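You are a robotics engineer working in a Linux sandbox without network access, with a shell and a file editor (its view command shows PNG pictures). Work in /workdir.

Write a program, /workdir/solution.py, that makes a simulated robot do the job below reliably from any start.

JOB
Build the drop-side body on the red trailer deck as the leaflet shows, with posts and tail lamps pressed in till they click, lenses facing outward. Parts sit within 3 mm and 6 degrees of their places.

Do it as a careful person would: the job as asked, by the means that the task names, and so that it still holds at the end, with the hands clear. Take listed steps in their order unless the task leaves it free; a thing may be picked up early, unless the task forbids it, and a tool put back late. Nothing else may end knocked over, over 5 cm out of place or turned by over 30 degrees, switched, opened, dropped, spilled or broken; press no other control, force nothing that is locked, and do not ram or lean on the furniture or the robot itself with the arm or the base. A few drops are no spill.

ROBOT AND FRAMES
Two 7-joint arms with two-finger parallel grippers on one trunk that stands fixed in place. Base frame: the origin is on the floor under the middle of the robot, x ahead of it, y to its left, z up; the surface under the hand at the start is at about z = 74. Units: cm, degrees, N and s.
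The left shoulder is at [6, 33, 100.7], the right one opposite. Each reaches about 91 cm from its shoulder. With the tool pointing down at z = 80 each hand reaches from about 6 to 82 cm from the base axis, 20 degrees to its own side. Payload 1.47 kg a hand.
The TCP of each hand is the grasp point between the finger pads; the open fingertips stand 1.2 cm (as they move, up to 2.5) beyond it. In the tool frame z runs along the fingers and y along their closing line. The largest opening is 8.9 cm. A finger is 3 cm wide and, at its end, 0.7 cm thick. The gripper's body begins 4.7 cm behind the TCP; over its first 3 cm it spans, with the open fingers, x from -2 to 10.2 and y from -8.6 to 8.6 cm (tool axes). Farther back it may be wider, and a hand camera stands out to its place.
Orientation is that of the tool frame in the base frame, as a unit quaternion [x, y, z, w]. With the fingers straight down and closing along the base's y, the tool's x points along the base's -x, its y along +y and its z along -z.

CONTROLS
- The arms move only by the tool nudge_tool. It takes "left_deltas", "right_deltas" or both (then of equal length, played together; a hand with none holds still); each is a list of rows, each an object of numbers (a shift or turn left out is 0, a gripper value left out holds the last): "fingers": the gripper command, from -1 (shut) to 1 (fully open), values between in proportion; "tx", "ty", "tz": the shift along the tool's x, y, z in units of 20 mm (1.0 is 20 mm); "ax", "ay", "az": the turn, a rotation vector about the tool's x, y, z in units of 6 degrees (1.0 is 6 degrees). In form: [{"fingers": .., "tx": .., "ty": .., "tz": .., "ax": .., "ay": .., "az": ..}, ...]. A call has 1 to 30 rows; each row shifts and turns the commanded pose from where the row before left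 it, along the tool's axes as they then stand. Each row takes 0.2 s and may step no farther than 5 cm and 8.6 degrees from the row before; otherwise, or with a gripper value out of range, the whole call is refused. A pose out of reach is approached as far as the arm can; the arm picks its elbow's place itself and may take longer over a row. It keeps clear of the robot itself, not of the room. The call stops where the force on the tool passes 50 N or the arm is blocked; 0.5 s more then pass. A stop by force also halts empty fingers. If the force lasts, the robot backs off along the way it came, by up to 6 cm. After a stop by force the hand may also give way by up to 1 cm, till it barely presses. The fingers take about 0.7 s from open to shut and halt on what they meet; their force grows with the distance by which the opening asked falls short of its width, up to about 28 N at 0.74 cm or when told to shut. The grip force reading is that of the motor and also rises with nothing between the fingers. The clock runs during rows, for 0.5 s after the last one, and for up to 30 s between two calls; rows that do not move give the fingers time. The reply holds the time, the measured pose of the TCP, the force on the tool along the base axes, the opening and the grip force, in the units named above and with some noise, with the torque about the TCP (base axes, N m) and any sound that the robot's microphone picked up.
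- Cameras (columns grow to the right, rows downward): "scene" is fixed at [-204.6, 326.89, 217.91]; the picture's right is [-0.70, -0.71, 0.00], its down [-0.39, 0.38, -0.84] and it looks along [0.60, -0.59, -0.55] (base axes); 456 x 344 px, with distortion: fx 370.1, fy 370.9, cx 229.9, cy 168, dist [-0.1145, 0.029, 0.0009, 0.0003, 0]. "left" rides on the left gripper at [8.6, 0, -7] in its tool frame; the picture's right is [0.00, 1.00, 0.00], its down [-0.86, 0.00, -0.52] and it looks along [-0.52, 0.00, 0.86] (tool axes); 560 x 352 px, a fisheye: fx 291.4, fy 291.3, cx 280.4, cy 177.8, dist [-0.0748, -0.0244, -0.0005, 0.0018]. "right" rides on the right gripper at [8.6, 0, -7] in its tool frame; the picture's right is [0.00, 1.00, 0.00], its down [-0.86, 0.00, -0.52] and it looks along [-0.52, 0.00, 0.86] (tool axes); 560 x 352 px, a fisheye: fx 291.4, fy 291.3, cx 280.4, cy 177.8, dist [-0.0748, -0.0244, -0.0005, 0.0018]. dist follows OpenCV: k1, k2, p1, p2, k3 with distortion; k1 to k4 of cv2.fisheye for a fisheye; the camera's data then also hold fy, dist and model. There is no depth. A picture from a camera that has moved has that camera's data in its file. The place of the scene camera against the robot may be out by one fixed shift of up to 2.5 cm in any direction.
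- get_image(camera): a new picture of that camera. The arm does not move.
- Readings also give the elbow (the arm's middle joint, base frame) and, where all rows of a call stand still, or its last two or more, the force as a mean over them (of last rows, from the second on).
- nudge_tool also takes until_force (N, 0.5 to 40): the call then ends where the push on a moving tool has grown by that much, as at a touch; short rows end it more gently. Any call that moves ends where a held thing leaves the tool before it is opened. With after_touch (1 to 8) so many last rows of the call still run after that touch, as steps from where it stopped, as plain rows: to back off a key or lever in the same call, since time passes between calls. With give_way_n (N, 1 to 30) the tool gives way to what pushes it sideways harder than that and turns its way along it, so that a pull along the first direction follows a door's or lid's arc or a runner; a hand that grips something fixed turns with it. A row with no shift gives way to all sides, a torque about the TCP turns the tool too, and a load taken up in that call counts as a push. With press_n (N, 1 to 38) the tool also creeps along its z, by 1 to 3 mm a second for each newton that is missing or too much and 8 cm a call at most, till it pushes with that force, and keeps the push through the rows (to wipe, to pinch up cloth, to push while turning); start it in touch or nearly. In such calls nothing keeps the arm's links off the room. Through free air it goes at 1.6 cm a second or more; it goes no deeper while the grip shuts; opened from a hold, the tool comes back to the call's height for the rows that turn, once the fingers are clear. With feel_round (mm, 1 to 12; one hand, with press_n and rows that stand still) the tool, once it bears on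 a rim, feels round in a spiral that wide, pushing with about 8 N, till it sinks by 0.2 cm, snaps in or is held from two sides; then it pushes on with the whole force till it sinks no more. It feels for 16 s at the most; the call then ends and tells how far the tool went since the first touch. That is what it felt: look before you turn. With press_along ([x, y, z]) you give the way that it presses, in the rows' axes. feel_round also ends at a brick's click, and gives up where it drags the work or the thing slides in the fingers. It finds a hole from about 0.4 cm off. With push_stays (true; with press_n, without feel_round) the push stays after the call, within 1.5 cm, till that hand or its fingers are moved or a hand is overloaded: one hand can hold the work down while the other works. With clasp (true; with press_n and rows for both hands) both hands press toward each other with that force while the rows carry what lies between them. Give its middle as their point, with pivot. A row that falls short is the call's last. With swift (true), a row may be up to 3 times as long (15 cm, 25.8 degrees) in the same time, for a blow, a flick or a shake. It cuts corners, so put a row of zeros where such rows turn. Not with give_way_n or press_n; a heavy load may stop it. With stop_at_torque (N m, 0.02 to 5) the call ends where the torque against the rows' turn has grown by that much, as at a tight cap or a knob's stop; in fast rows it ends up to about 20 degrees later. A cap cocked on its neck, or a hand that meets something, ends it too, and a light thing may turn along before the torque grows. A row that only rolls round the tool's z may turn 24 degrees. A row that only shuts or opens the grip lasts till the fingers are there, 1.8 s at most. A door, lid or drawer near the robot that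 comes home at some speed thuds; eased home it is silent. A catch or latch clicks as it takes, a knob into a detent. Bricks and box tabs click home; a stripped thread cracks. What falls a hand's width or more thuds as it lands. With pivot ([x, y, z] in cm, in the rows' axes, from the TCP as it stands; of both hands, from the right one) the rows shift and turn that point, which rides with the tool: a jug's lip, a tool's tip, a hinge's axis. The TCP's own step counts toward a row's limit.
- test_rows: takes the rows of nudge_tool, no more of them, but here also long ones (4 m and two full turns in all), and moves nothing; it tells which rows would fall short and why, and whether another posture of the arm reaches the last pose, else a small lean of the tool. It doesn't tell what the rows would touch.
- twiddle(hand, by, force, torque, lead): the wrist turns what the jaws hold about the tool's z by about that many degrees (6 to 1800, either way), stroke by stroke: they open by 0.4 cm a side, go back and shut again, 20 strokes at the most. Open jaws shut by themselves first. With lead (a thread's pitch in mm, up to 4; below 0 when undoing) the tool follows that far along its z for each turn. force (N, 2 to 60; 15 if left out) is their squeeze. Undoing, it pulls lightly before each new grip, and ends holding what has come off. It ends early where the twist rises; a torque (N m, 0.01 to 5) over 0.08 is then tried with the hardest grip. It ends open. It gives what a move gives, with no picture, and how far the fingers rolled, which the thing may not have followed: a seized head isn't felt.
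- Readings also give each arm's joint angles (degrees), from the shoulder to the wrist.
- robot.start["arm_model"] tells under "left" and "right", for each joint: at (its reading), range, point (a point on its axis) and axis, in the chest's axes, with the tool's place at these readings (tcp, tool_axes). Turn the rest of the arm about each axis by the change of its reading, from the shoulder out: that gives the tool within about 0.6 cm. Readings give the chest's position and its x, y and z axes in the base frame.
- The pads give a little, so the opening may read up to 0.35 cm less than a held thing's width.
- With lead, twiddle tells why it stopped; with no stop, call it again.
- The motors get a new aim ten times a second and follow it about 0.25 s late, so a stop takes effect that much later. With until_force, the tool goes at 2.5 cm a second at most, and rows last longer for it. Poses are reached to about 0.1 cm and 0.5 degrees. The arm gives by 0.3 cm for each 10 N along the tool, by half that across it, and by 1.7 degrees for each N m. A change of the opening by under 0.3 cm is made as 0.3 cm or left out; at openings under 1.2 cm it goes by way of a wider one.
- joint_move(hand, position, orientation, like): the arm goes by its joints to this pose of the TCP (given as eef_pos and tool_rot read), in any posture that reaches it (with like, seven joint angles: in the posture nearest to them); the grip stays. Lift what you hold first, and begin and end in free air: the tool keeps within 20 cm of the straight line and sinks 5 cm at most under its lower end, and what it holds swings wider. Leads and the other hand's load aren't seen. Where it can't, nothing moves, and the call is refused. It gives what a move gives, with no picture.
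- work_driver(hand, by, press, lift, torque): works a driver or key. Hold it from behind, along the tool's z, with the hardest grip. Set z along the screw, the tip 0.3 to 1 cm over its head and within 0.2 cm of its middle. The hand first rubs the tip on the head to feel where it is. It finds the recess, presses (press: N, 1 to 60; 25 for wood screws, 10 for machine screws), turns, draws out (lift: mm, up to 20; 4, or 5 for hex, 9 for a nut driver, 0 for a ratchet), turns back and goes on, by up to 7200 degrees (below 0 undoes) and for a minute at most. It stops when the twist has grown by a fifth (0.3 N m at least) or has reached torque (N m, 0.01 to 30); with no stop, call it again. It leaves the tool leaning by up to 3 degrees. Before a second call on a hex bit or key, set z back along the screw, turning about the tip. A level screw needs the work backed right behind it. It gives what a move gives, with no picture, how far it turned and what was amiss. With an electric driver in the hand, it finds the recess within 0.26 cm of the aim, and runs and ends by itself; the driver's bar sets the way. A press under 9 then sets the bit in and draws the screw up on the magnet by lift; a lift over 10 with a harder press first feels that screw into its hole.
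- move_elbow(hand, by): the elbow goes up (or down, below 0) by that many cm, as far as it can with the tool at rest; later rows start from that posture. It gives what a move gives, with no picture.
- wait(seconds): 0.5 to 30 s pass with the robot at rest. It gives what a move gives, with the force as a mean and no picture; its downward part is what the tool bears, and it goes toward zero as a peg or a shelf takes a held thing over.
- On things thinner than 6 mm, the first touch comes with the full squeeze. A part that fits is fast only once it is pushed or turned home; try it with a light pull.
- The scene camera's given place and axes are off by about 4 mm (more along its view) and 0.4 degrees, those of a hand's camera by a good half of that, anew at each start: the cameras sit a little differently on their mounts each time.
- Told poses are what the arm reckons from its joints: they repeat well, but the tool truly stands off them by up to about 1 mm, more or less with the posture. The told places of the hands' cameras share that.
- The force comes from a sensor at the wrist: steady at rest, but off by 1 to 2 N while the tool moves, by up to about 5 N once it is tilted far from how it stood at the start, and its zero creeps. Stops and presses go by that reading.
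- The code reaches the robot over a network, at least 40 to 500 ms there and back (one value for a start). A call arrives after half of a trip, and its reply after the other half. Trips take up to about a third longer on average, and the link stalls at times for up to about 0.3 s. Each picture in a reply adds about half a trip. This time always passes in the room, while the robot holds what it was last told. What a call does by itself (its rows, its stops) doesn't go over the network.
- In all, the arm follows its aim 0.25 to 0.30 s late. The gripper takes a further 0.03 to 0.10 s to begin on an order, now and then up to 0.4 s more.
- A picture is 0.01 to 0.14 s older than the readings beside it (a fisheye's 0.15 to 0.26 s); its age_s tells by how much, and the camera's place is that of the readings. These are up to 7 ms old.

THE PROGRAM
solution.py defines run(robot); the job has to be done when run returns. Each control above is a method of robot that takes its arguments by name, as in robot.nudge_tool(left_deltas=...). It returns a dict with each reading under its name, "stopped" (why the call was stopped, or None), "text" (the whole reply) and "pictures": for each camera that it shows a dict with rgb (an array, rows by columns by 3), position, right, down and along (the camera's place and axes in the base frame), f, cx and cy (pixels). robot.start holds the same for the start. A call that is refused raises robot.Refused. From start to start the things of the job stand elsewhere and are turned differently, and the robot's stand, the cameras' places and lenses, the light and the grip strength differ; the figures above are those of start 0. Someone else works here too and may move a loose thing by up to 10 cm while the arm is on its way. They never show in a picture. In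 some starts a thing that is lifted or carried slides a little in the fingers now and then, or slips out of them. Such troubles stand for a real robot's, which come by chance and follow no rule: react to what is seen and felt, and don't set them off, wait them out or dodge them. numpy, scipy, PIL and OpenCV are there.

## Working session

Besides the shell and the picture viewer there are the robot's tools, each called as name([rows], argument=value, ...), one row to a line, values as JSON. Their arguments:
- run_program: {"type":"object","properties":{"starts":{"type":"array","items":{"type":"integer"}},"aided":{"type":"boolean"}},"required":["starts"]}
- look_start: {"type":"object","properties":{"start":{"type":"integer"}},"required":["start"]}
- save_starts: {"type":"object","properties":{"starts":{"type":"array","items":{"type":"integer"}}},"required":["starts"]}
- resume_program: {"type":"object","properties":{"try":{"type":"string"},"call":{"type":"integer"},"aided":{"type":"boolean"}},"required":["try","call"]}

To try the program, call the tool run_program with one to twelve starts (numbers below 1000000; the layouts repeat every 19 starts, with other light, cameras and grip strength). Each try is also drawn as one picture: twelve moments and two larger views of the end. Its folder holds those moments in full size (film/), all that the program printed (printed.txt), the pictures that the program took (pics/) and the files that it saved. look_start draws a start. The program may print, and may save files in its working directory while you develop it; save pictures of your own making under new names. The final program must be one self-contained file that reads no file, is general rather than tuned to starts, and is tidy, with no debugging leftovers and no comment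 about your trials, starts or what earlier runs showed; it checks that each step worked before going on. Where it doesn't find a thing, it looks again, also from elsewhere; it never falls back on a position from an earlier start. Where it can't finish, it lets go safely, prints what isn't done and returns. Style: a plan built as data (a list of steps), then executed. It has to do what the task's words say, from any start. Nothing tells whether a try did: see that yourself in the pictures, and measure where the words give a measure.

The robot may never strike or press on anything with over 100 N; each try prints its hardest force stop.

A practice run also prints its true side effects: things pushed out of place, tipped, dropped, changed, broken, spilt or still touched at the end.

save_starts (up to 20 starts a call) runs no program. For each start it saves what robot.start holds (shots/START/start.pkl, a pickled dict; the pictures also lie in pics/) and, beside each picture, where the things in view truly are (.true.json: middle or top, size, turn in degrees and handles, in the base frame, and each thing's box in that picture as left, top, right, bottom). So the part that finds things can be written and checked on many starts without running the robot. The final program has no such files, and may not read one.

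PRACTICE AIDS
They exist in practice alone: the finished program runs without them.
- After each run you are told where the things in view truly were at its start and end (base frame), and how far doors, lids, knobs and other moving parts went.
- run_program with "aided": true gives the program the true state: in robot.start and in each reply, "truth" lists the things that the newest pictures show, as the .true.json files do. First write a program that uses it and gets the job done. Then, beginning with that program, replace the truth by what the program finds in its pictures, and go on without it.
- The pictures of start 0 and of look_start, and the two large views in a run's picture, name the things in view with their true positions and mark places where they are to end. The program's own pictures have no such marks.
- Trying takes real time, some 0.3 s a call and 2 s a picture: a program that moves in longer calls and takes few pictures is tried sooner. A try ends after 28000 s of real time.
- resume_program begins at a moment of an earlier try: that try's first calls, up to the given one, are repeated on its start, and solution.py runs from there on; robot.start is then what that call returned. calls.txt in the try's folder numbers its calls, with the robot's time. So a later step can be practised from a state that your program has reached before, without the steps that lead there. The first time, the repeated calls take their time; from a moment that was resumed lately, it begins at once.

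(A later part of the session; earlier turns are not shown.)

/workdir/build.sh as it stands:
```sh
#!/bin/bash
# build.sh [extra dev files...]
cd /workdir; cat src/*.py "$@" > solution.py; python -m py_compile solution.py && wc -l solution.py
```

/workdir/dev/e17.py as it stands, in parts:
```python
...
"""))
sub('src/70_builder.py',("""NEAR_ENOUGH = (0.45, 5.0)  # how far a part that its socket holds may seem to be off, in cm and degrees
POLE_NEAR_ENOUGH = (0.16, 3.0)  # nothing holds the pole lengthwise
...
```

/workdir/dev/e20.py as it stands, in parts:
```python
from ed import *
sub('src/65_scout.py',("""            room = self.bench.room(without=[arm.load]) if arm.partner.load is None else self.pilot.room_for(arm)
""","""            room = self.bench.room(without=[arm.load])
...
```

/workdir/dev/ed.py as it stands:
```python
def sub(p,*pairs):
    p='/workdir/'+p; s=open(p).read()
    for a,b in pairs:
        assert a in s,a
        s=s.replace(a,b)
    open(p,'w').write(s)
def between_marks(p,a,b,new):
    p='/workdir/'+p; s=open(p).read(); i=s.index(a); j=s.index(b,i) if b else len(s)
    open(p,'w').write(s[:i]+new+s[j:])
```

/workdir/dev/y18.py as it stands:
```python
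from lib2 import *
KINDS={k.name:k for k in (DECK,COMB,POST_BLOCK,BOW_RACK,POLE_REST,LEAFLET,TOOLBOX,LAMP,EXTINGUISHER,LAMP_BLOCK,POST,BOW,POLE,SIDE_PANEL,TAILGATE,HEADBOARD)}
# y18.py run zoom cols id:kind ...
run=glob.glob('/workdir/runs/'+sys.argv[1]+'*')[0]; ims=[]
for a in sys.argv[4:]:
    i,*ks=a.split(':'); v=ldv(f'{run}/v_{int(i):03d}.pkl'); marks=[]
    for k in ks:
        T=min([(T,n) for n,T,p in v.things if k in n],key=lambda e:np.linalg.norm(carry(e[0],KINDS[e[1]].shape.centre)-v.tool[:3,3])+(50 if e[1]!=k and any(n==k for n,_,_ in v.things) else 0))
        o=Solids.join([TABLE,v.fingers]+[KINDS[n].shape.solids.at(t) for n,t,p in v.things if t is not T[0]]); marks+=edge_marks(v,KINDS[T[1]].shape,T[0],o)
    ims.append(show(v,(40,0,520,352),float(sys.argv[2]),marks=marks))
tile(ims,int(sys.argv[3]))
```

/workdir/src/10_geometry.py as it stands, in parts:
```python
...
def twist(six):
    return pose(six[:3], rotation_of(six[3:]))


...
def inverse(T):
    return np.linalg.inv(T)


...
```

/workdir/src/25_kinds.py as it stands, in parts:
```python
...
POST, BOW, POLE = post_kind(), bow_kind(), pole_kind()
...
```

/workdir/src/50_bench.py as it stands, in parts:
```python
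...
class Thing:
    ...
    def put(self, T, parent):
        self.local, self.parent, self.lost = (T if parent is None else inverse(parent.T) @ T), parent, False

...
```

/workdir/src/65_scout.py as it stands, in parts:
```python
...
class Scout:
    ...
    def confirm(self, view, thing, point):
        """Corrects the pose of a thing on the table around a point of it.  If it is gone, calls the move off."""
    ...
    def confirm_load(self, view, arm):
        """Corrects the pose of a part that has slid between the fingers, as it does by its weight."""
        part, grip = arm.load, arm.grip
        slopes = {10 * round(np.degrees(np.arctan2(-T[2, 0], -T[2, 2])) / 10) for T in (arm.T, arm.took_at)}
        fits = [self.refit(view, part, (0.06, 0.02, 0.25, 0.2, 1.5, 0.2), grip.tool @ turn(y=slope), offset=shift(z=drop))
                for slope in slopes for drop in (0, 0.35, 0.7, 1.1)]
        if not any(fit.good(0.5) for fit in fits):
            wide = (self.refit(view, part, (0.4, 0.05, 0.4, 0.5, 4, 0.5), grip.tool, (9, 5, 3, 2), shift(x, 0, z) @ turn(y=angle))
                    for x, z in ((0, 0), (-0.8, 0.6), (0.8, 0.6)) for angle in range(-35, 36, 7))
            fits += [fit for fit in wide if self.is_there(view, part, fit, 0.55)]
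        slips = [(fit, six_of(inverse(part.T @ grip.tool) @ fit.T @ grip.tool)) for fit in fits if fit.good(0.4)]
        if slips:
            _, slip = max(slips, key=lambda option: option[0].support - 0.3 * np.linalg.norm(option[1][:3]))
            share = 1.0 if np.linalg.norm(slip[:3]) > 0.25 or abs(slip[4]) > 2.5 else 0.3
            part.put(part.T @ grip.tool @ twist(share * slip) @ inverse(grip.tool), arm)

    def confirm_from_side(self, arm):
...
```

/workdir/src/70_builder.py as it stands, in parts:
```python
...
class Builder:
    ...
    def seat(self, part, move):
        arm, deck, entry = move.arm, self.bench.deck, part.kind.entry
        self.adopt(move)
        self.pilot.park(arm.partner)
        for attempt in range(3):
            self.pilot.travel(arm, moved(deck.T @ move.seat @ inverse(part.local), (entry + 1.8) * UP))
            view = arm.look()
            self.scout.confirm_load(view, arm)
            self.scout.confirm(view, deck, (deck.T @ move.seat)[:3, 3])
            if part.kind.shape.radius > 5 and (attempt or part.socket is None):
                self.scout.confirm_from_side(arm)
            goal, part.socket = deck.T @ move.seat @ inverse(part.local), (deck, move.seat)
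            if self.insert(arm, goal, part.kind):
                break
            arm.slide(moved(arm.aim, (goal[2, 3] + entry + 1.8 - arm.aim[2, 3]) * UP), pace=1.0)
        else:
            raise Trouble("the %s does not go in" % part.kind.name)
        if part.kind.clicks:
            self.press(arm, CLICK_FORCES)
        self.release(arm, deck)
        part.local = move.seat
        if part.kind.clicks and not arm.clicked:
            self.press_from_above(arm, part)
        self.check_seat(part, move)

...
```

```bash
cd /workdir; awk '/TAKE headboard right/{p=1} p' runs/025_start30/log.txt | cut -c1-150 | grep -v -E "fing"; cd dev; OMP_NUM_THREADS=1 python y18.py 025_start30 1.5 2 005:head 005:deck
```

```text
TAKE headboard right lean 47 at [57.09 3.26 87.66] real 22
   #362 t836 r swing [53.58 -6.29 98.98] e [0.07 0.00 0.05] 0.3 F [ 2. -0. -0.] w2.00  
   #363 look r 003
  fit headboard [0.14 0.17 -0.01 -0.51 -0.03 0.07] 0.49 71
  fit load [0.00 -0.00 -0.07 -0.02 0.14 0.00] 0.00 0
  fit headboard [-0.08 0.21 -0.00 -0.45 0.02 1.12] 0.56 68
   #364 t841 r slide u7 [55.02 -2.43 92.73] e [-0.00 0.03 0.04] 0.3 F [ 2. -0.  0.] w2.00  
   #367 t845 l slide [58.06 5.89 98.01] e [0.01 0.03 -0.07] 0.3 F [-1.  1.  0.] w8.00  
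   #368 t848 l swing [26.98 40.00 108.02] e [-0.02 0.00 0.02] 0.2 F [-1.  0.  0.] w8.00  
SEAT headboard right lean 0 at [56.01 14.09 78.53] real 35
   #369 t849 r slide [55.04 -2.47 93.41] e [0.02 -0.01 -0.02] 0.1 F [ 1.  0. -0.] w0.36  
   #370 t851 r swing [53.56 13.68 95.22] e [0.01 0.01 0.05] 0.1 F [ 0. -0. -1.] w0.36  
   #371 t853 r slide u7 [53.54 13.65 92.94] e [-0.01 -0.02 0.01] 0.1 F [ 1. -0. -0.] w0.36  
   #372 look r 004
  fit load [-0.02 -0.01 0.45 0.10 -1.32 0.03] 0.00 0
  fit deck [0.02 0.29 -0.02 0.00 -0.01 0.08] 0.78 746
   #373 t856 l swing [53.63 25.58 97.40] e [0.04 -0.09 -0.04] 0.2 F [-1.  1.  0.] w8.00  
   #375 look l 005
  fit deck [0.08 -0.26 0.01 -0.04 -0.03 -0.15] 0.85 354
  fit headboard [0.29 0.02 -0.33 -0.30 1.16 0.09] 0.79 80
   #376 t861 l swing [26.92 39.96 107.92] e [-0.08 -0.04 -0.08] 0.2 F [-1.  1.  0.] w8.88  
  SIDE [0.34 -0.15 0.37] 1.1 truth-belief [0.06 0.08 0.11]
   #377 t862 r slide [53.28 13.92 92.54] e [-0.02 0.01 -0.01] 0.1 F [ 0. -0. -1.] w0.36  
   #378 t868 r slide u5 [53.37 13.87 86.09] e [0.07 -0.04 0.64] 0.2 F [ 1. -2. -1.] w0.36 stopped in row 24 (right): UF 
  inserted True [0.07 -0.04 0.04]
   #380 t871 r slide [51.31 13.93 94.10] e [0.00 0.03 0.02] 0.3 F [ 0. -1. -0.] w2.08  
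   #381 look r 006
  fit deck [-0.00 0.01 -0.01 -0.02 -0.01 -0.00] 0.80 790
  fit headboard [0.01 0.03 -0.01 0.45 -0.10 -0.05] 0.99 77
  misfit 0.03 0.5
   #382 t874 r swing [27.00 -39.98 108.02] e [0.00 0.02 0.02] 0.2 F [ 0. -1. -0.] w2.08  
END real 74 cpu 4 mem 184
```

View /workdir/v/a.png

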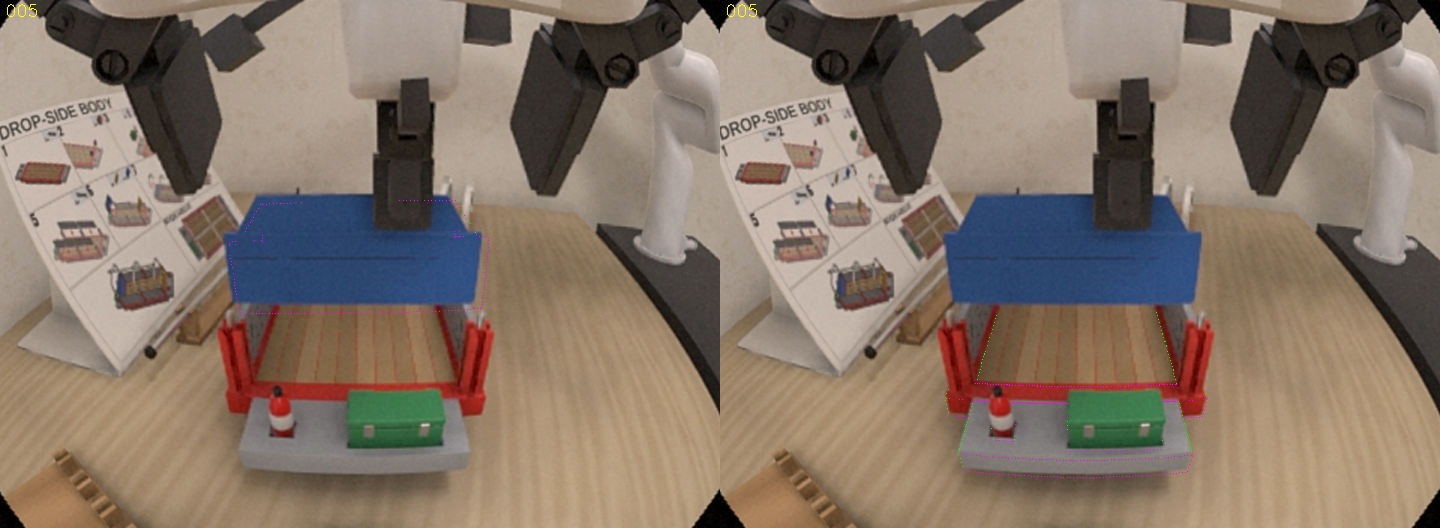

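```bash
cd /workdir/dev; cat > e21.py <<'E'
from ed import *
sub('src/65_scout.py',('''        """Corrects the pose of a part that has slid between the fingers, as it does by its weight."""''','''        """Corrects the pose of a part that has slid between the fingers, as it does by its weight; True if it has."""'''),
("""        if slips:
            _, slip = max(slips, key=lambda option: option[0].support - 0.3 * np.linalg.norm(option[1][:3]))
            share = 1.0 if np.linalg.norm(slip[:3]) > 0.25 or abs(slip[4]) > 2.5 else 0.3
            part.put(part.T @ grip.tool @ twist(share * slip) @ inverse(grip.tool), arm)
""","""        if not slips:
            return True
        _, slip = max(slips, key=lambda option: option[0].support - 0.3 * np.linalg.norm(option[1][:3]))
        slid = np.linalg.norm(slip[:3]) > 0.25 or abs(slip[4]) > 2.5
        part.put(part.T @ grip.tool @ twist(slip if slid else 0.3 * slip) @ inverse(grip.tool), arm)
        return slid
"""),("; True if it has.","; True if it may have."))
sub('src/70_builder.py',("""            self.scout.confirm_load(view, arm)
            self.scout.confirm(view, deck""","""            slid = self.scout.confirm_load(view, arm)
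            self.scout.confirm(view, deck"""),("(attempt or part.socket is None)","(slid or attempt or part.socket is None or part.kind is POLE)"))
E
python e21.py; cd ..; rm dev/limit.txt; ./build.sh dev/trace.py
```

```text
2455 solution.py
```

run_program(starts=[45,32,33,34,35,36,37,20])

```text
start 45: the program ran to its end; ended at 954 s after 429 calls; force stops 0; side effects: none; picture: runs/026_start45/film.png
truly, at the start (base frame, cm): trailer deck middle [46.0, -5.8, 76.3], turned -176.0 degrees; side panel middle [60.6, 28.2, 77.1], turned -92.0 degrees; side panel middle [63.9, 28.1, 77.1], turned -92.0 degrees; side panel middle [67.2, 28.0, 77.1], turned -92.0 degrees; side panel middle [70.5, 27.9, 77.1], turned -92.0 degrees; striped tailgate middle [73.8, 27.8, 77.1], turned -92.0 degrees; headboard middle [77.1, 27.7, 78.2], turned -92.0 degrees; roof bow middle [42.1, -40.4, 79.0], turned -91.0 degrees; roof bow middle [46.1, -40.5, 79.0], turned -91.0 degrees; roof bow middle [50.1, -40.6, 79.0], turned -91.0 degrees; ridge pole middle [73.2, -10.2, 77.4], turned -95.0 degrees; model toolbox middle [55.2, 44.5, 75.5], turned -143.0 degrees; model fire extinguisher middle [78.6, 15.2, 76.1], turned -33.0 degrees; body post middle [73.3, -38.3, 78.5], turned -68.0 degrees; body post middle [70.6, -44.6, 78.5], turned -68.0 degrees; body post middle [72.5, -49.0, 78.5], turned -68.0 degrees
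truly, at the end (base frame, cm): trailer deck middle [46.0, -5.8, 76.3], turned -176.0 degrees; side panel middle [53.0, 2.7, 80.9], turned 4.0 degrees; side panel middle [54.0, -13.3, 80.9], turned -176.0 degrees; side panel middle [37.1, 1.7, 80.9], turned -176.0 degrees; side panel middle [38.1, -14.2, 80.9], turned -176.0 degrees; striped tailgate middle [29.6, -6.8, 80.9], turned 94.0 degrees; headboard middle [61.5, -4.7, 82.0], turned -86.0 degrees; roof bow middle [61.4, -4.8, 87.8], turned 93.0 degrees; roof bow middle [45.5, -5.8, 87.8], turned 93.0 degrees; roof bow middle [29.5, -6.8, 87.8], turned -86.0 degrees; ridge pole middle [45.5, -5.7, 91.2], turned -176.0 degrees; model toolbox middle [65.3, -2.1, 79.3], turned -176.0 degrees; model fire extinguisher middle [65.8, -9.0, 79.9], turned -89.0 degrees; body post middle [61.0, 3.2, 81.1], turned 4.0 degrees; body post middle [46.0, -13.8, 81.1], turned 94.0 degrees; body post middle [62.0, -12.8, 81.1], turned 4.0 degrees
Trying again: the fingers missed the toolbox
Trying again: the toolbox was not where it had been

start 32: the program ran to its end; ended at 851 s after 416 calls; force stops 0; side effects: none; picture: runs/026_start32/film.png
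truly, at the start (base frame, cm): trailer deck middle [56.9, -1.0, 76.3], turned -79.0 degrees; side panel middle [61.2, 32.8, 77.1], turned -90.0 degrees; side panel middle [64.5, 32.8, 77.1], turned -90.0 degrees; side panel middle [67.8, 32.8, 77.1], turned -90.0 degrees; side panel middle [71.1, 32.8, 77.1], turned -90.0 degrees; striped tailgate middle [74.4, 32.8, 77.1], turned -90.0 degrees; headboard middle [77.7, 32.8, 78.2], turned -90.0 degrees; roof bow middle [48.7, -39.5, 79.0], turned -59.0 degrees; roof bow middle [52.2, -37.4, 79.0], turned -59.0 degrees; roof bow middle [55.6, -35.4, 79.0], turned -59.0 degrees; ridge pole middle [75.9, 4.2, 77.4], turned -92.0 degrees; model toolbox middle [54.0, 42.9, 75.5], turned 97.0 degrees; model fire extinguisher middle [85.8, 24.9, 76.1], turned 14.0 degrees; body post middle [68.9, -30.0, 78.5], turned -106.0 degrees; body post middle [73.6, -31.4, 78.5], turned -106.0 degrees; body post middle [67.6, -34.6, 78.5], turned -106.0 degrees
truly, at the end (base frame, cm): trailer deck middle [56.8, -1.0, 76.3], turned -79.0 degrees; side panel middle [47.5, 4.8, 80.9], turned -79.0 degrees; side panel middle [63.2, 7.9, 80.9], turned -79.0 degrees; side panel middle [50.7, -11.0, 80.9], turned 101.0 degrees; side panel middle [66.4, -7.8, 80.9], turned 101.0 degrees; striped tailgate middle [60.1, -17.2, 80.9], turned 11.0 degrees; headboard middle [53.7, 14.2, 82.0], turned -169.0 degrees; roof bow middle [57.0, -1.4, 87.8], turned 11.0 degrees; roof bow middle [60.1, -17.1, 87.8], turned -169.0 degrees; roof bow middle [53.8, 14.2, 87.8], turned -169.0 degrees; ridge pole middle [56.9, -1.4, 91.2], turned -78.0 degrees; model toolbox middle [50.6, 17.6, 79.3], turned -79.0 degrees; model fire extinguisher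 middle [57.4, 19.0, 79.9], turned -65.0 degrees; body post middle [61.6, 15.8, 81.1], turned -168.0 degrees; body post middle [49.1, -3.1, 81.1], turned 101.0 degrees; body post middle [68.0, -15.6, 81.1], turned 11.0 degrees

start 33: the program ran to its end; ended at 1055 s after 514 calls; force stops 0; side effects: none; picture: runs/026_start33/film.png
truly, at the start (base frame, cm): trailer deck middle [62.0, 0.7, 76.3], turned -90.0 degrees; side panel middle [63.8, 33.9, 77.1], turned -99.0 degrees; side panel middle [67.1, 33.4, 77.1], turned -99.0 degrees; side panel middle [70.4, 32.9, 77.1], turned -99.0 degrees; side panel middle [73.6, 32.4, 77.1], turned -99.0 degrees; striped tailgate middle [76.9, 31.9, 77.1], turned -99.0 degrees; headboard middle [80.1, 31.4, 78.2], turned -99.0 degrees; roof bow middle [49.7, -32.4, 79.0], turned -91.0 degrees; roof bow middle [53.7, -32.5, 79.0], turned -91.0 degrees; roof bow middle [57.7, -32.6, 79.0], turned -91.0 degrees; ridge pole middle [77.9, -4.4, 77.4], turned -86.0 degrees; model toolbox middle [40.0, 21.7, 75.5], turned 58.0 degrees; model fire extinguisher middle [70.9, 45.6, 76.1], turned 64.0 degrees; body post middle [71.7, -27.0, 78.5], turned -115.0 degrees; body post middle [76.1, -29.0, 78.5], turned -115.0 degrees; body post middle [69.7, -31.3, 78.5], turned -115.0 degrees
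truly, at the end (base frame, cm): trailer deck middle [61.9, 0.7, 76.3], turned -90.0 degrees; side panel middle [54.0, 8.2, 80.9], turned 90.0 degrees; side panel middle [53.8, -7.8, 80.9], turned -90.0 degrees; side panel middle [69.9, 8.1, 80.9], turned -90.0 degrees; side panel middle [69.9, -7.9, 80.9], turned 90.0 degrees; striped tailgate middle [61.8, -15.8, 80.9], turned 180.0 degrees; headboard middle [62.1, 16.2, 82.0], turned -1.0 degrees; roof bow middle [62.0, 0.2, 87.8], turned 0.0 degrees; roof bow middle [61.9, -15.8, 87.8], turned 180.0 degrees; roof bow middle [62.1, 16.2, 87.8], turned 0.0 degrees; ridge pole middle [61.9, 0.2, 91.2], turned 90.0 degrees; model toolbox middle [59.5, 20.2, 79.3], turned -90.0 degrees; model fire extinguisher middle [66.6, 20.2, 79.9], turned 34.0 degrees; body post middle [69.8, -15.9, 81.1], turned -91.0 degrees; body post middle [70.0, 16.1, 81.1], turned -90.0 degrees; body post middle [53.8, -15.8, 81.1], turned 89.0 degrees
Trying again: the fingers missed the tail lamp
Trying again: the tail lamp lies otherwise than it seemed
Trying again: the ridge pole was not in its place
Trying again: the ridge pole lies otherwise than it seemed
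Trying again: the ridge pole lies otherwise than it seemed
Trying again: the fingers missed the ridge pole
Trying again: the ridge pole does not sit right

start 34: the program ran to its end; ended at 977 s after 448 calls; force stops 0; side effects: none; picture: runs/026_start34/film.png
truly, at the start (base frame, cm): trailer deck middle [48.5, -2.6, 76.3], turned 26.0 degrees; side panel middle [62.4, 29.7, 77.1], turned -107.0 degrees; side panel middle [65.6, 28.8, 77.1], turned -107.0 degrees; side panel middle [68.7, 27.9, 77.1], turned -107.0 degrees; side panel middle [71.9, 26.9, 77.1], turned -107.0 degrees; striped tailgate middle [75.0, 26.0, 77.1], turned -107.0 degrees; headboard middle [78.2, 25.0, 78.2], turned -107.0 degrees; roof bow middle [50.5, -38.7, 79.0], turned -57.0 degrees; roof bow middle [53.9, -36.6, 79.0], turned -57.0 degrees; roof bow middle [57.2, -34.4, 79.0], turned -57.0 degrees; ridge pole middle [75.8, -12.9, 77.4], turned -90.0 degrees; model toolbox middle [44.1, 26.8, 75.5], turned -85.0 degrees; model fire extinguisher middle [49.0, 22.9, 76.1], turned 91.0 degrees; body post middle [73.1, -37.8, 78.5], turned -92.0 degrees; body post middle [77.9, -37.9, 78.5], turned -92.0 degrees; body post middle [72.9, -42.6, 78.5], turned -92.0 degrees
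truly, at the end (base frame, cm): trailer deck middle [48.5, -2.6, 76.3], turned 26.0 degrees; side panel middle [45.3, -13.1, 80.9], turned -154.0 degrees; side panel middle [38.3, 1.3, 80.9], turned -154.0 degrees; side panel middle [59.7, -6.0, 80.9], turned -155.0 degrees; side panel middle [52.6, 8.3, 80.9], turned 26.0 degrees; striped tailgate middle [63.3, 4.6, 80.9], turned 116.0 degrees; headboard middle [34.6, -9.4, 82.0], turned 116.0 degrees; roof bow middle [34.6, -9.3, 87.8], turned 116.0 degrees; roof bow middle [49.0, -2.3, 87.8], turned 116.0 degrees; roof bow middle [63.4, 4.7, 87.8], turned -64.0 degrees; ridge pole middle [49.0, -2.2, 91.2], turned -154.0 degrees; model toolbox middle [32.0, -13.3, 79.3], turned -154.0 degrees; model fire extinguisher middle [28.9, -7.0, 79.9], turned -124.0 degrees; body post middle [52.5, -9.5, 81.1], turned -64.0 degrees; body post middle [59.9, 11.8, 81.1], turned -64.0 degrees; body post middle [31.1, -2.1, 81.1], turned 26.0 degrees
Trying again: the tail lamp had to be pulled into the open
Trying again: the fingers missed the tail lamp
Trying again: the tail lamp was not where it had been

start 35: the program ran to its end; ended at 897 s after 449 calls; force stops 0; side effects: none; picture: runs/026_start35/film.png
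truly, at the start (base frame, cm): trailer deck middle [47.7, -7.0, 76.3], turned 43.0 degrees; side panel middle [61.3, 28.0, 77.1], turned -93.0 degrees; side panel middle [64.6, 27.9, 77.1], turned -93.0 degrees; side panel middle [67.9, 27.7, 77.1], turned -93.0 degrees; side panel middle [71.2, 27.5, 77.1], turned -93.0 degrees; striped tailgate middle [74.5, 27.3, 77.1], turned -93.0 degrees; headboard middle [77.7, 27.2, 78.2], turned -93.0 degrees; roof bow middle [46.1, -41.0, 79.0], turned -106.0 degrees; roof bow middle [50.0, -42.0, 79.0], turned -106.0 degrees; roof bow middle [53.8, -43.1, 79.0], turned -106.0 degrees; ridge pole middle [75.9, -11.7, 77.4], turned -93.0 degrees; model toolbox middle [52.2, 43.8, 75.5], turned 90.0 degrees; model fire extinguisher middle [74.1, 41.4, 76.1], turned -172.0 degrees; body post middle [66.7, -37.4, 78.5], turned -88.0 degrees; body post middle [71.5, -37.2, 78.5], turned -88.0 degrees; body post middle [67.0, -47.0, 78.5], turned -88.0 degrees
truly, at the end (base frame, cm): trailer deck middle [47.7, -7.0, 76.3], turned 43.0 degrees; side panel middle [47.6, -18.0, 80.9], turned -137.0 degrees; side panel middle [36.7, -6.2, 80.9], turned -138.0 degrees; side panel middle [59.4, -7.2, 80.9], turned -137.0 degrees; side panel middle [48.6, 4.7, 80.9], turned -137.0 degrees; striped tailgate middle [60.0, 4.2, 80.9], turned -47.0 degrees; headboard middle [36.4, -17.5, 82.0], turned -48.0 degrees; roof bow middle [36.3, -17.4, 87.8], turned -47.0 degrees; roof bow middle [48.1, -6.6, 87.8], turned 133.0 degrees; roof bow middle [59.9, 4.2, 87.8], turned 133.0 degrees; ridge pole middle [48.1, -6.5, 91.2], turned -137.0 degrees; model toolbox middle [35.1, -22.0, 79.3], turned 42.0 degrees; model fire extinguisher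 middle [30.3, -17.0, 79.9], turned 170.0 degrees; body post middle [41.7, -23.4, 81.1], turned -48.0 degrees; body post middle [65.3, -1.7, 81.1], turned -47.0 degrees; body post middle [53.5, -12.6, 81.1], turned -47.0 degrees
Trying again: the fingers missed the tail lamp
Trying again: the tail lamp was not where it had been

start 36: the program ran to its end; ended at 614 s after 268 calls; force stops 0; side effects: none; picture: runs/026_start36/film.png
truly, at the start (base frame, cm): trailer deck middle [45.5, -23.7, 76.3], turned 177.0 degrees; side panel middle [63.4, 19.4, 77.1], turned -83.0 degrees; side panel middle [66.6, 19.8, 77.1], turned -83.0 degrees; side panel middle [69.9, 20.2, 77.1], turned -83.0 degrees; side panel middle [73.2, 20.6, 77.1], turned -83.0 degrees; striped tailgate middle [76.5, 21.0, 77.1], turned -83.0 degrees; headboard middle [79.7, 21.4, 78.2], turned -83.0 degrees; roof bow middle [52.6, -49.9, 79.0], turned -74.0 degrees; roof bow middle [56.5, -48.8, 79.0], turned -74.0 degrees; roof bow middle [60.3, -47.7, 79.0], turned -74.0 degrees; ridge pole middle [71.7, -16.8, 77.4], turned -94.0 degrees; model toolbox middle [38.3, -9.6, 75.5], turned 89.0 degrees; model fire extinguisher middle [40.2, 8.7, 76.1], turned -86.0 degrees; body post middle [71.7, -41.6, 78.5], turned -75.0 degrees; body post middle [76.3, -40.4, 78.5], turned -75.0 degrees; body post middle [72.9, -46.2, 78.5], turned -75.0 degrees
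truly, at the end (base frame, cm): trailer deck middle [45.5, -23.7, 76.3], turned 177.0 degrees; side panel middle [37.4, -15.3, 80.9], turned -3.0 degrees; side panel middle [53.4, -16.1, 80.9], turned -3.0 degrees; side panel middle [70.0, 20.2, 77.1], turned -83.0 degrees; side panel middle [73.2, 20.6, 77.1], turned -83.0 degrees; striped tailgate middle [76.5, 21.0, 77.1], turned -83.0 degrees; headboard middle [79.7, 21.4, 78.2], turned -83.0 degrees; roof bow middle [52.6, -49.9, 79.0], turned -74.0 degrees; roof bow middle [56.5, -48.8, 79.0], turned -74.0 degrees; roof bow middle [60.3, -47.7, 79.0], turned -74.0 degrees; ridge pole middle [71.7, -16.8, 77.4], turned -94.0 degrees; body post middle [44.5, -31.6, 81.1], turned -94.0 degrees; body post middle [29.5, -14.8, 81.1], turned 177.0 degrees; body post middle [45.4, -15.7, 81.1], turned -93.0 degrees; body post middle [28.6, -30.7, 81.1], turned 87.0 degrees; tail lamp middle [24.9, -28.0, 79.0], turned 177.0 degrees
Trying again: there is no clear way for the left hand
Trying again: there is no clear way for the left hand
Trying again: there is no clear way for the left hand
Trying again: there is no clear way for the left hand
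Trying again: there is no clear way for the left hand
Trying again: there is no clear way for the left hand
Trying again: there is no clear way for the left hand
Trying again: there is no clear way for the left hand
Trying again: there is no clear way for the left hand
Trying again: there is no clear way for the left hand
Trying again: there is no clear way for the left hand
Trying again: there is no clear way for the left hand
Stopped: there is no clear way for the left hand.
Not done: 2 x side panel.
Not done: 1 x tailgate.
Not done: 1 x headboard.
Not done: 3 x roof bow.
Not done: 1 x ridge pole.

start 37: the program ran to its end; ended at 1608 s after 602 calls; force stops 0; side effects: none; picture: runs/026_start37/film.png
truly, at the start (base frame, cm): trailer deck middle [54.0, -14.5, 76.3], turned -15.0 degrees; side panel middle [66.8, 26.0, 77.1], turned -87.0 degrees; side panel middle [70.0, 26.2, 77.1], turned -87.0 degrees; side panel middle [73.3, 26.4, 77.1], turned -87.0 degrees; side panel middle [76.6, 26.6, 77.1], turned -87.0 degrees; striped tailgate middle [79.9, 26.8, 77.1], turned -87.0 degrees; headboard middle [83.2, 27.0, 78.2], turned -87.0 degrees; roof bow middle [52.4, -40.4, 79.0], turned -97.0 degrees; roof bow middle [56.4, -40.9, 79.0], turned -97.0 degrees; roof bow middle [60.3, -41.4, 79.0], turned -97.0 degrees; ridge pole middle [81.6, -12.4, 77.4], turned -88.0 degrees; model toolbox middle [39.6, 31.8, 75.5], turned 179.0 degrees; model fire extinguisher middle [55.7, 36.9, 76.1], turned -148.0 degrees; body post middle [71.5, -49.1, 78.5], turned -101.0 degrees; body post middle [76.2, -50.0, 78.5], turned -101.0 degrees; tail lamp middle [48.3, 43.2, 74.6], turned 88.0 degrees
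truly, at the end (base frame, cm): trailer deck middle [53.9, -14.5, 76.3], turned -15.0 degrees; side panel middle [44.7, -20.3, 80.9], turned 165.0 degrees; side panel middle [48.7, -4.8, 80.9], turned 165.0 degrees; side panel middle [64.2, -9.0, 80.9], turned -15.0 degrees; side panel middle [60.0, -24.5, 80.9], turned -15.0 degrees; striped tailgate middle [69.8, -18.8, 80.9], turned -105.0 degrees; headboard middle [39.0, -10.5, 82.0], turned 75.0 degrees; roof bow middle [39.0, -10.4, 87.8], turned -105.0 degrees; roof bow middle [54.4, -14.6, 87.8], turned 75.0 degrees; roof bow middle [69.9, -18.7, 87.8], turned 75.0 degrees; ridge pole middle [54.4, -14.5, 91.2], turned 165.0 degrees; model toolbox middle [34.5, -11.9, 79.3], turned -15.0 degrees; model fire extinguisher middle [36.3, -5.2, 79.9], turned -102.0 degrees; body post middle [56.5, -6.9, 81.1], turned -105.0 degrees; body post middle [36.9, -18.2, 81.1], turned 165.0 degrees; body post middle [52.3, -22.4, 81.1], turned -15.0 degrees
Trying again: the tailgate does not go in
Trying again: the tailgate does not go in
Trying again: the tailgate does not go in
Trying again: the tailgate does not go in
Trying again: the tailgate does not go in

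start 20: the program ran to its end; ended at 814 s after 400 calls; force stops 0; side effects: none; picture: runs/026_start20/film.png
truly, at the start (base frame, cm): trailer deck middle [59.1, -11.0, 76.3], turned -90.0 degrees; side panel middle [61.2, 22.8, 77.1], turned -90.0 degrees; side panel middle [64.5, 22.8, 77.1], turned -90.0 degrees; side panel middle [67.8, 22.8, 77.1], turned -90.0 degrees; side panel middle [71.1, 22.8, 77.1], turned -90.0 degrees; striped tailgate middle [74.4, 22.8, 77.1], turned -90.0 degrees; headboard middle [77.7, 22.8, 78.2], turned -90.0 degrees; roof bow middle [45.7, -48.7, 79.0], turned -83.0 degrees; roof bow middle [49.7, -48.2, 79.0], turned -83.0 degrees; roof bow middle [53.7, -47.8, 79.0], turned -83.0 degrees; ridge pole middle [76.1, -16.1, 77.4], turned -99.0 degrees; model toolbox middle [34.5, 5.1, 75.5], turned 94.0 degrees; model fire extinguisher middle [74.3, 6.8, 76.1], turned 143.0 degrees; body post middle [68.8, -43.4, 78.5], turned -106.0 degrees; body post middle [73.4, -44.7, 78.5], turned -106.0 degrees; body post middle [67.5, -48.0, 78.5], turned -106.0 degrees
truly, at the end (base frame, cm): trailer deck middle [59.1, -11.0, 76.3], turned -90.0 degrees; side panel middle [51.1, -3.5, 80.9], turned -90.0 degrees; side panel middle [51.0, -19.6, 80.9], turned -90.0 degrees; side panel middle [67.1, -3.5, 80.9], turned 90.0 degrees; side panel middle [67.0, -19.6, 80.9], turned -90.0 degrees; striped tailgate middle [59.1, -27.5, 80.9], turned 0.0 degrees; headboard middle [59.1, 4.5, 82.0], turned 0.0 degrees; roof bow middle [59.2, 4.4, 87.8], turned 180.0 degrees; roof bow middle [59.1, -11.6, 87.8], turned 180.0 degrees; roof bow middle [59.0, -27.6, 87.8], turned 0.0 degrees; ridge pole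 middle [59.0, -11.5, 91.2], turned 90.0 degrees; model toolbox middle [56.7, 8.4, 79.3], turned 90.0 degrees; model fire extinguisher middle [63.6, 8.4, 79.9], turned -7.0 degrees; body post middle [67.1, -11.6, 81.1], turned 90.0 degrees; body post middle [67.1, 4.4, 81.1], turned 180.0 degrees; body post middle [51.1, -11.5, 81.1], turned 90.0 degrees
```

```bash
cd /workdir; grep -n -m1 -B14 -A3 "TROUBLE there is no clear" runs/026_start36/log.txt | cut -c1-150; awk '/TAKE tailgate/{p=1} p' runs/026_start37/log.txt | cut -c1-170 | grep -v -E "swing|fing" | head -64
```

```text
380-  fit deck [-0.03 -0.05 0.01 -0.01 0.00 -0.01] 0.90 638
381-  fit side panel [0.01 -0.00 0.04 -0.01 -0.34 0.10] 0.97 65
382-  misfit 0.04 0.4
383-== resume at 257
384-TAKE side panel left lean 15 at [69.97 20.07 74.71] real 814
385-   #258 t587 l swing [68.47 16.33 90.62] e [0.04 -0.05 -0.04] 0.1 F [ 0. -0. -1.] w2.19  
386-   #259 t589 l slide u7 [68.46 16.37 88.01] e [0.03 -0.01 -0.03] 0.3 F [ 0.  0. -0.] w2.19  
387-   #260 look l 047
388-  fit panel comb [-0.01 -0.02 -0.04 0.00 -0.00 0.03] 0.75 572
389-  fit side panel [-0.01 0.01 -0.00 0.27 -0.01 0.04] 0.78 88
390-   #261 t593 l slide u7 [70.24 17.66 80.14] e [-0.02 0.01 -0.03] 0.1 F [ 0. -0. -1.] w2.19  
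391-   #262 t595 l fing0.0 [70.23 17.66 80.14] e [-0.03 0.01 -0.03] 0.1 F [ 0. -0. -1.] w0.59  
392-   #263 t596 l slide [70.24 17.64 83.12] e [-0.02 -0.01 -0.05] 0.1 F [ 0.  0. -1.] w0.59  
393-SEAT side panel left lean 15 at [36.59 -31.31 78.51] real 824
394:  TROUBLE there is no clear way for the left hand
395-== resume at 263
396-SEAT side panel left lean 15 at [36.59 -31.31 78.51] real 825
397-  TROUBLE there is no clear way for the left hand
TAKE tailgate left lean 30 at [76.18 26.71 74.63] real 997
   #313 t726 l slide [60.58 31.78 90.38] e [-0.01 0.02 0.07] 0.3 F [-1. -0. -0.] w2.35  
   #315 t730 l slide u7 [73.79 33.64 87.58] e [0.00 -0.01 0.00] 0.4 F [-1.  0.  0.] w2.35  
   #316 look l 058
  fit panel comb [0.10 0.08 -0.03 0.01 -0.00 0.30] 0.74 373
  fit tailgate [-0.02 0.02 -0.00 -0.02 0.07 0.15] 0.86 73
   #317 t734 l slide u7 [76.04 31.29 80.23] e [0.03 0.04 0.01] 0.2 F [-1. -0.  0.] w2.35  
   #319 t736 l slide [75.99 31.26 83.23] e [-0.02 0.01 0.01] 0.3 F [-1. -0. -0.] w0.61  
OFFER tailgate left lean 25 at [42.00 -0.50 92.37] real 1020
   #320 t738 l slide [76.00 31.31 93.32] e [-0.01 0.06 -0.04] 0.1 F [-1.  0. -0.] w0.61  
   #322 look l 059
  fit load [-0.02 0.00 -0.03 -0.01 0.05 0.02] 0.00 0
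TAKE tailgate right lean 20 at [42.00 -0.50 92.37] real 1029
   #325 look r 060
  fit tailgate [-0.20 -0.08 0.00 -0.02 -0.00 -0.01] 0.74 71
  fit tailgate [-0.20 -0.08 0.00 -0.02 -0.00 -0.01] 0.74 71
   #326 t750 r slide u7 [41.96 -3.27 97.67] e [0.00 0.03 0.01] 0.3 F [ 0.  0. -0.] w2.21  
   #329 t755 l slide [40.00 5.55 105.88] e [0.00 0.04 -0.03] 0.2 F [-1.  0. -0.] w2.21  
SEAT tailgate right lean 15 at [70.01 -18.90 78.51] real 1053
   #332 t763 r slide u7 [69.38 -21.27 91.04] e [0.00 -0.05 0.03] 0.1 F [ 0.  0. -0.] w0.61  
   #333 look r 061
  fit load [-0.01 -0.02 -0.51 0.14 -17.41 0.27] 0.00 0
  fit deck [-0.14 0.21 0.04 -0.01 0.05 0.04] 0.70 792
   #336 look l 062
  fit deck [0.05 -0.25 -0.10 -0.08 -0.04 -0.17] 0.81 387
  fit tailgate [0.09 -0.00 -0.29 0.01 1.55 -0.01] 0.20 165
  SIDE [0.01 0.02 -0.02] 0.1 
   #338 t775 r slide [69.16 -21.02 90.02] e [-0.06 0.02 -0.02] 0.1 F [ 0. -1. -1.] w0.61  
   #339 t777 r slide u5 [69.27 -20.97 88.78] e [0.05 0.07 5.84] 0.4 F [ 0.  0. -0.] w0.61 stopped in row 7 (right): UF 
   #340 t789 r slide p8 [69.53 -21.47 87.59] e [0.31 -0.43 -1.19] 3.5 F [-0.  0.  1.] w0.61 stopped in row 4 (right): it sank and bears again, or is held from two sides; 
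   #341 t790 r slide u5 [69.56 -21.42 87.56] e [0.03 0.05 4.62] 0.0 F [0. 0. 0.] w0.61 stopped in row 4 (right): UF 
   #342 t802 r slide p8 [69.91 -22.21 87.02] e [0.38 -0.74 -0.54] 2.8 F [ 0. -0.  0.] w0.61 stopped in row 4 (right): it sank and bears again, or is held from two sides; 
  inserted False [0.69 -1.17 3.48]
   #343 t804 r slide [69.89 -22.21 90.51] e [-0.02 0.00 -0.03] 0.2 F [ 0. -1. -1.] w0.61  
   #344 t805 r slide u7 [69.26 -20.98 90.57] e [0.04 0.06 0.03] 0.4 F [ 0. -1. -1.] w0.61  
   #345 look r 063
  fit load [0.01 -0.00 -0.28 0.04 0.97 -0.08] 0.00 0
  fit deck [-0.01 0.07 0.03 -0.01 0.04 0.00] 0.70 764
   #347 look l 064
  fit deck [0.08 -0.34 -0.05 -0.13 -0.11 -0.18] 0.81 423
  fit tailgate [-0.18 -0.00 0.09 -0.00 5.45 -0.04] 0.21 164
  SIDE [-0.08 -0.04 -0.05] 0.5 
   #349 t813 r slide [69.27 -20.89 89.90] e [0.04 -0.02 0.10] 0.5 F [ 0. -0. -1.] w0.61  
   #350 t816 r slide u5 [69.27 -20.74 88.50] e [0.04 0.13 5.80] 0.4 F [0. 0. 0.] w0.61 stopped in row 7 (right): UF 
   #351 t825 r slide p8 [68.80 -21.14 87.38] e [-0.43 -0.27 -1.12] 1.9 F [1. 1. 0.] w0.61 stopped in row 4 (right): it sank and bears again, or is held from two sides; cp
   #352 t826 r slide u5 [68.82 -21.14 87.38] e [0.02 0.00 4.68] 0.2 F [1. 0. 0.] w0.61 stopped in row 3 (right): UF 
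   #353 t844 r slide p8 [69.32 -20.67 87.14] e [0.52 0.47 -0.24] 3.0 F [0. 1. 6.] w0.61  
  inserted False [0.09 0.20 3.84]
   #354 t845 r slide [69.21 -20.90 89.63] e [-0.11 -0.23 -0.67] 0.9 F [ 1. -0. -1.] w0.61  
   #355 t846 r slide u7 [69.22 -20.75 90.34] e [-0.01 0.12 0.04] 0.5 F [ 0. -0. -0.] w0.61  
   #356 look r 065
  fit load [-0.01 -0.00 -0.03 -0.01 0.08 -0.01] 0.00 0
  fit deck [-0.05 -0.11 0.00 -0.02 0.03 -0.04] 0.68 791
   #358 look l 066
  fit deck [0.07 -0.31 -0.04 -0.13 -0.10 -0.13] 0.80 431
  fit tailgate [0.09 0.00 0.02 -0.01 2.47 -0.01] 0.14 163
  SIDE [-0.06 -0.07 0.01] 0.1 
   #360 t854 r slide [69.18 -20.86 89.81] e [-0.00 0.13 0.03] 0.5 F [ 0. -0. -1.] w0.61  
   #361 t857 r slide u5 [69.25 -20.84 88.04] e [0.07 0.15 5.36] 0.5 F [ 0. -0.  0.] w0.61 stopped in row 9 (right): UF 
   #362 t874 r slide p8 [69.22 -20.80 87.22] e [0.04 0.19 -0.82] 4.7 F [ 3. -2.  7.] w0.61  
   #363 t875 r slide u5 [69.26 -20.84 87.19] e [0.04 -0.04 4.51] 0.3 F [ 0. -0.  0.] w0.61 stopped in row 3 (right): UF 
   #364 t892 r slide p8 [69.89 -21.52 86.98] e [0.67 -0.72 -0.21] 2.8 F [-0. -2.  8.] w0.54  
  inserted False [0.71 -0.53 3.70]
   #365 t894 r slide [69.71 -21.43 89.61] e [-0.18 0.09 -0.67] 1.1 F [ 0. -0. -1.] w0.54  
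```

```bash
cd /workdir; ls; ls dev | head -100; wc -l src/*; ls runs | tail -20
```

```text
__pycache__
build.sh
dev
mont.py
pics
runs
shots
solution.py
src
start0
v
base0.py
cal19.pkl
cal19b.pkl
cal3.pkl
drop.off
e1.py
e10.py
e11.py
e12.py
e13.py
e14.py
e15.py
e16.py
e17.py
e18.py
e19.py
e2.py
e20.py
e21.py
e3.py
ed.py
ex1.py
ex2.py
ex3.py
ex4.py
fing.pkl
kin0.py
lg.py
lg.sh
lib.py
lib2.py
r1.py
r2.py
r3.py
r4.py
r5.py
r6.py
reach.py
resume.txt
rr.sh
t1.py
t10.py
t11.py
t2.py
t3.py
t4.py
t5.py
t6.py
t7.py
t8.py
t9.py
trace.py
u1.py
u2.py
u3.py
u4.py
und.py
w0.pkl
w1.pkl
w10.pkl
w11.pkl
w12.pkl
w13.pkl
w14.pkl
w15.pkl
w16.pkl
w17.pkl
w18.pkl
w2.pkl
w3.pkl
w4.pkl
w5.pkl
w6.pkl
w7.pkl
w8.pkl
w9.pkl
x1.py
x2.py
x3.py
xb.py
y1.py
y10.py
y11.py
y12.py
y13.py
y14.py
y15.py
y16.py
y17.py
y18.py
y19.py
y2.py
y20.py
y21.py
y22.py
y23.py
y24.py
y25.py
y26.py
y27.py
   284 src/10_geometry.py
   144 src/20_shapes.py
   196 src/25_kinds.py
   254 src/30_vision.py
   280 src/35_search.py
    46 src/37_calibration.py
   181 src/40_arms.py
    83 src/50_bench.py
   236 src/60_routes.py
    67 src/62_travel.py
   282 src/65_scout.py
   270 src/70_builder.py
  2323 total
020_start5
020_start7
021_start1
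022_start1
023_start24
023_start26
023_start28
023_start29
023_start30
023_start31
024_start30
025_start30
026_start20
026_start32
026_start33
026_start34
026_start35
026_start36
026_start37
026_start45
```

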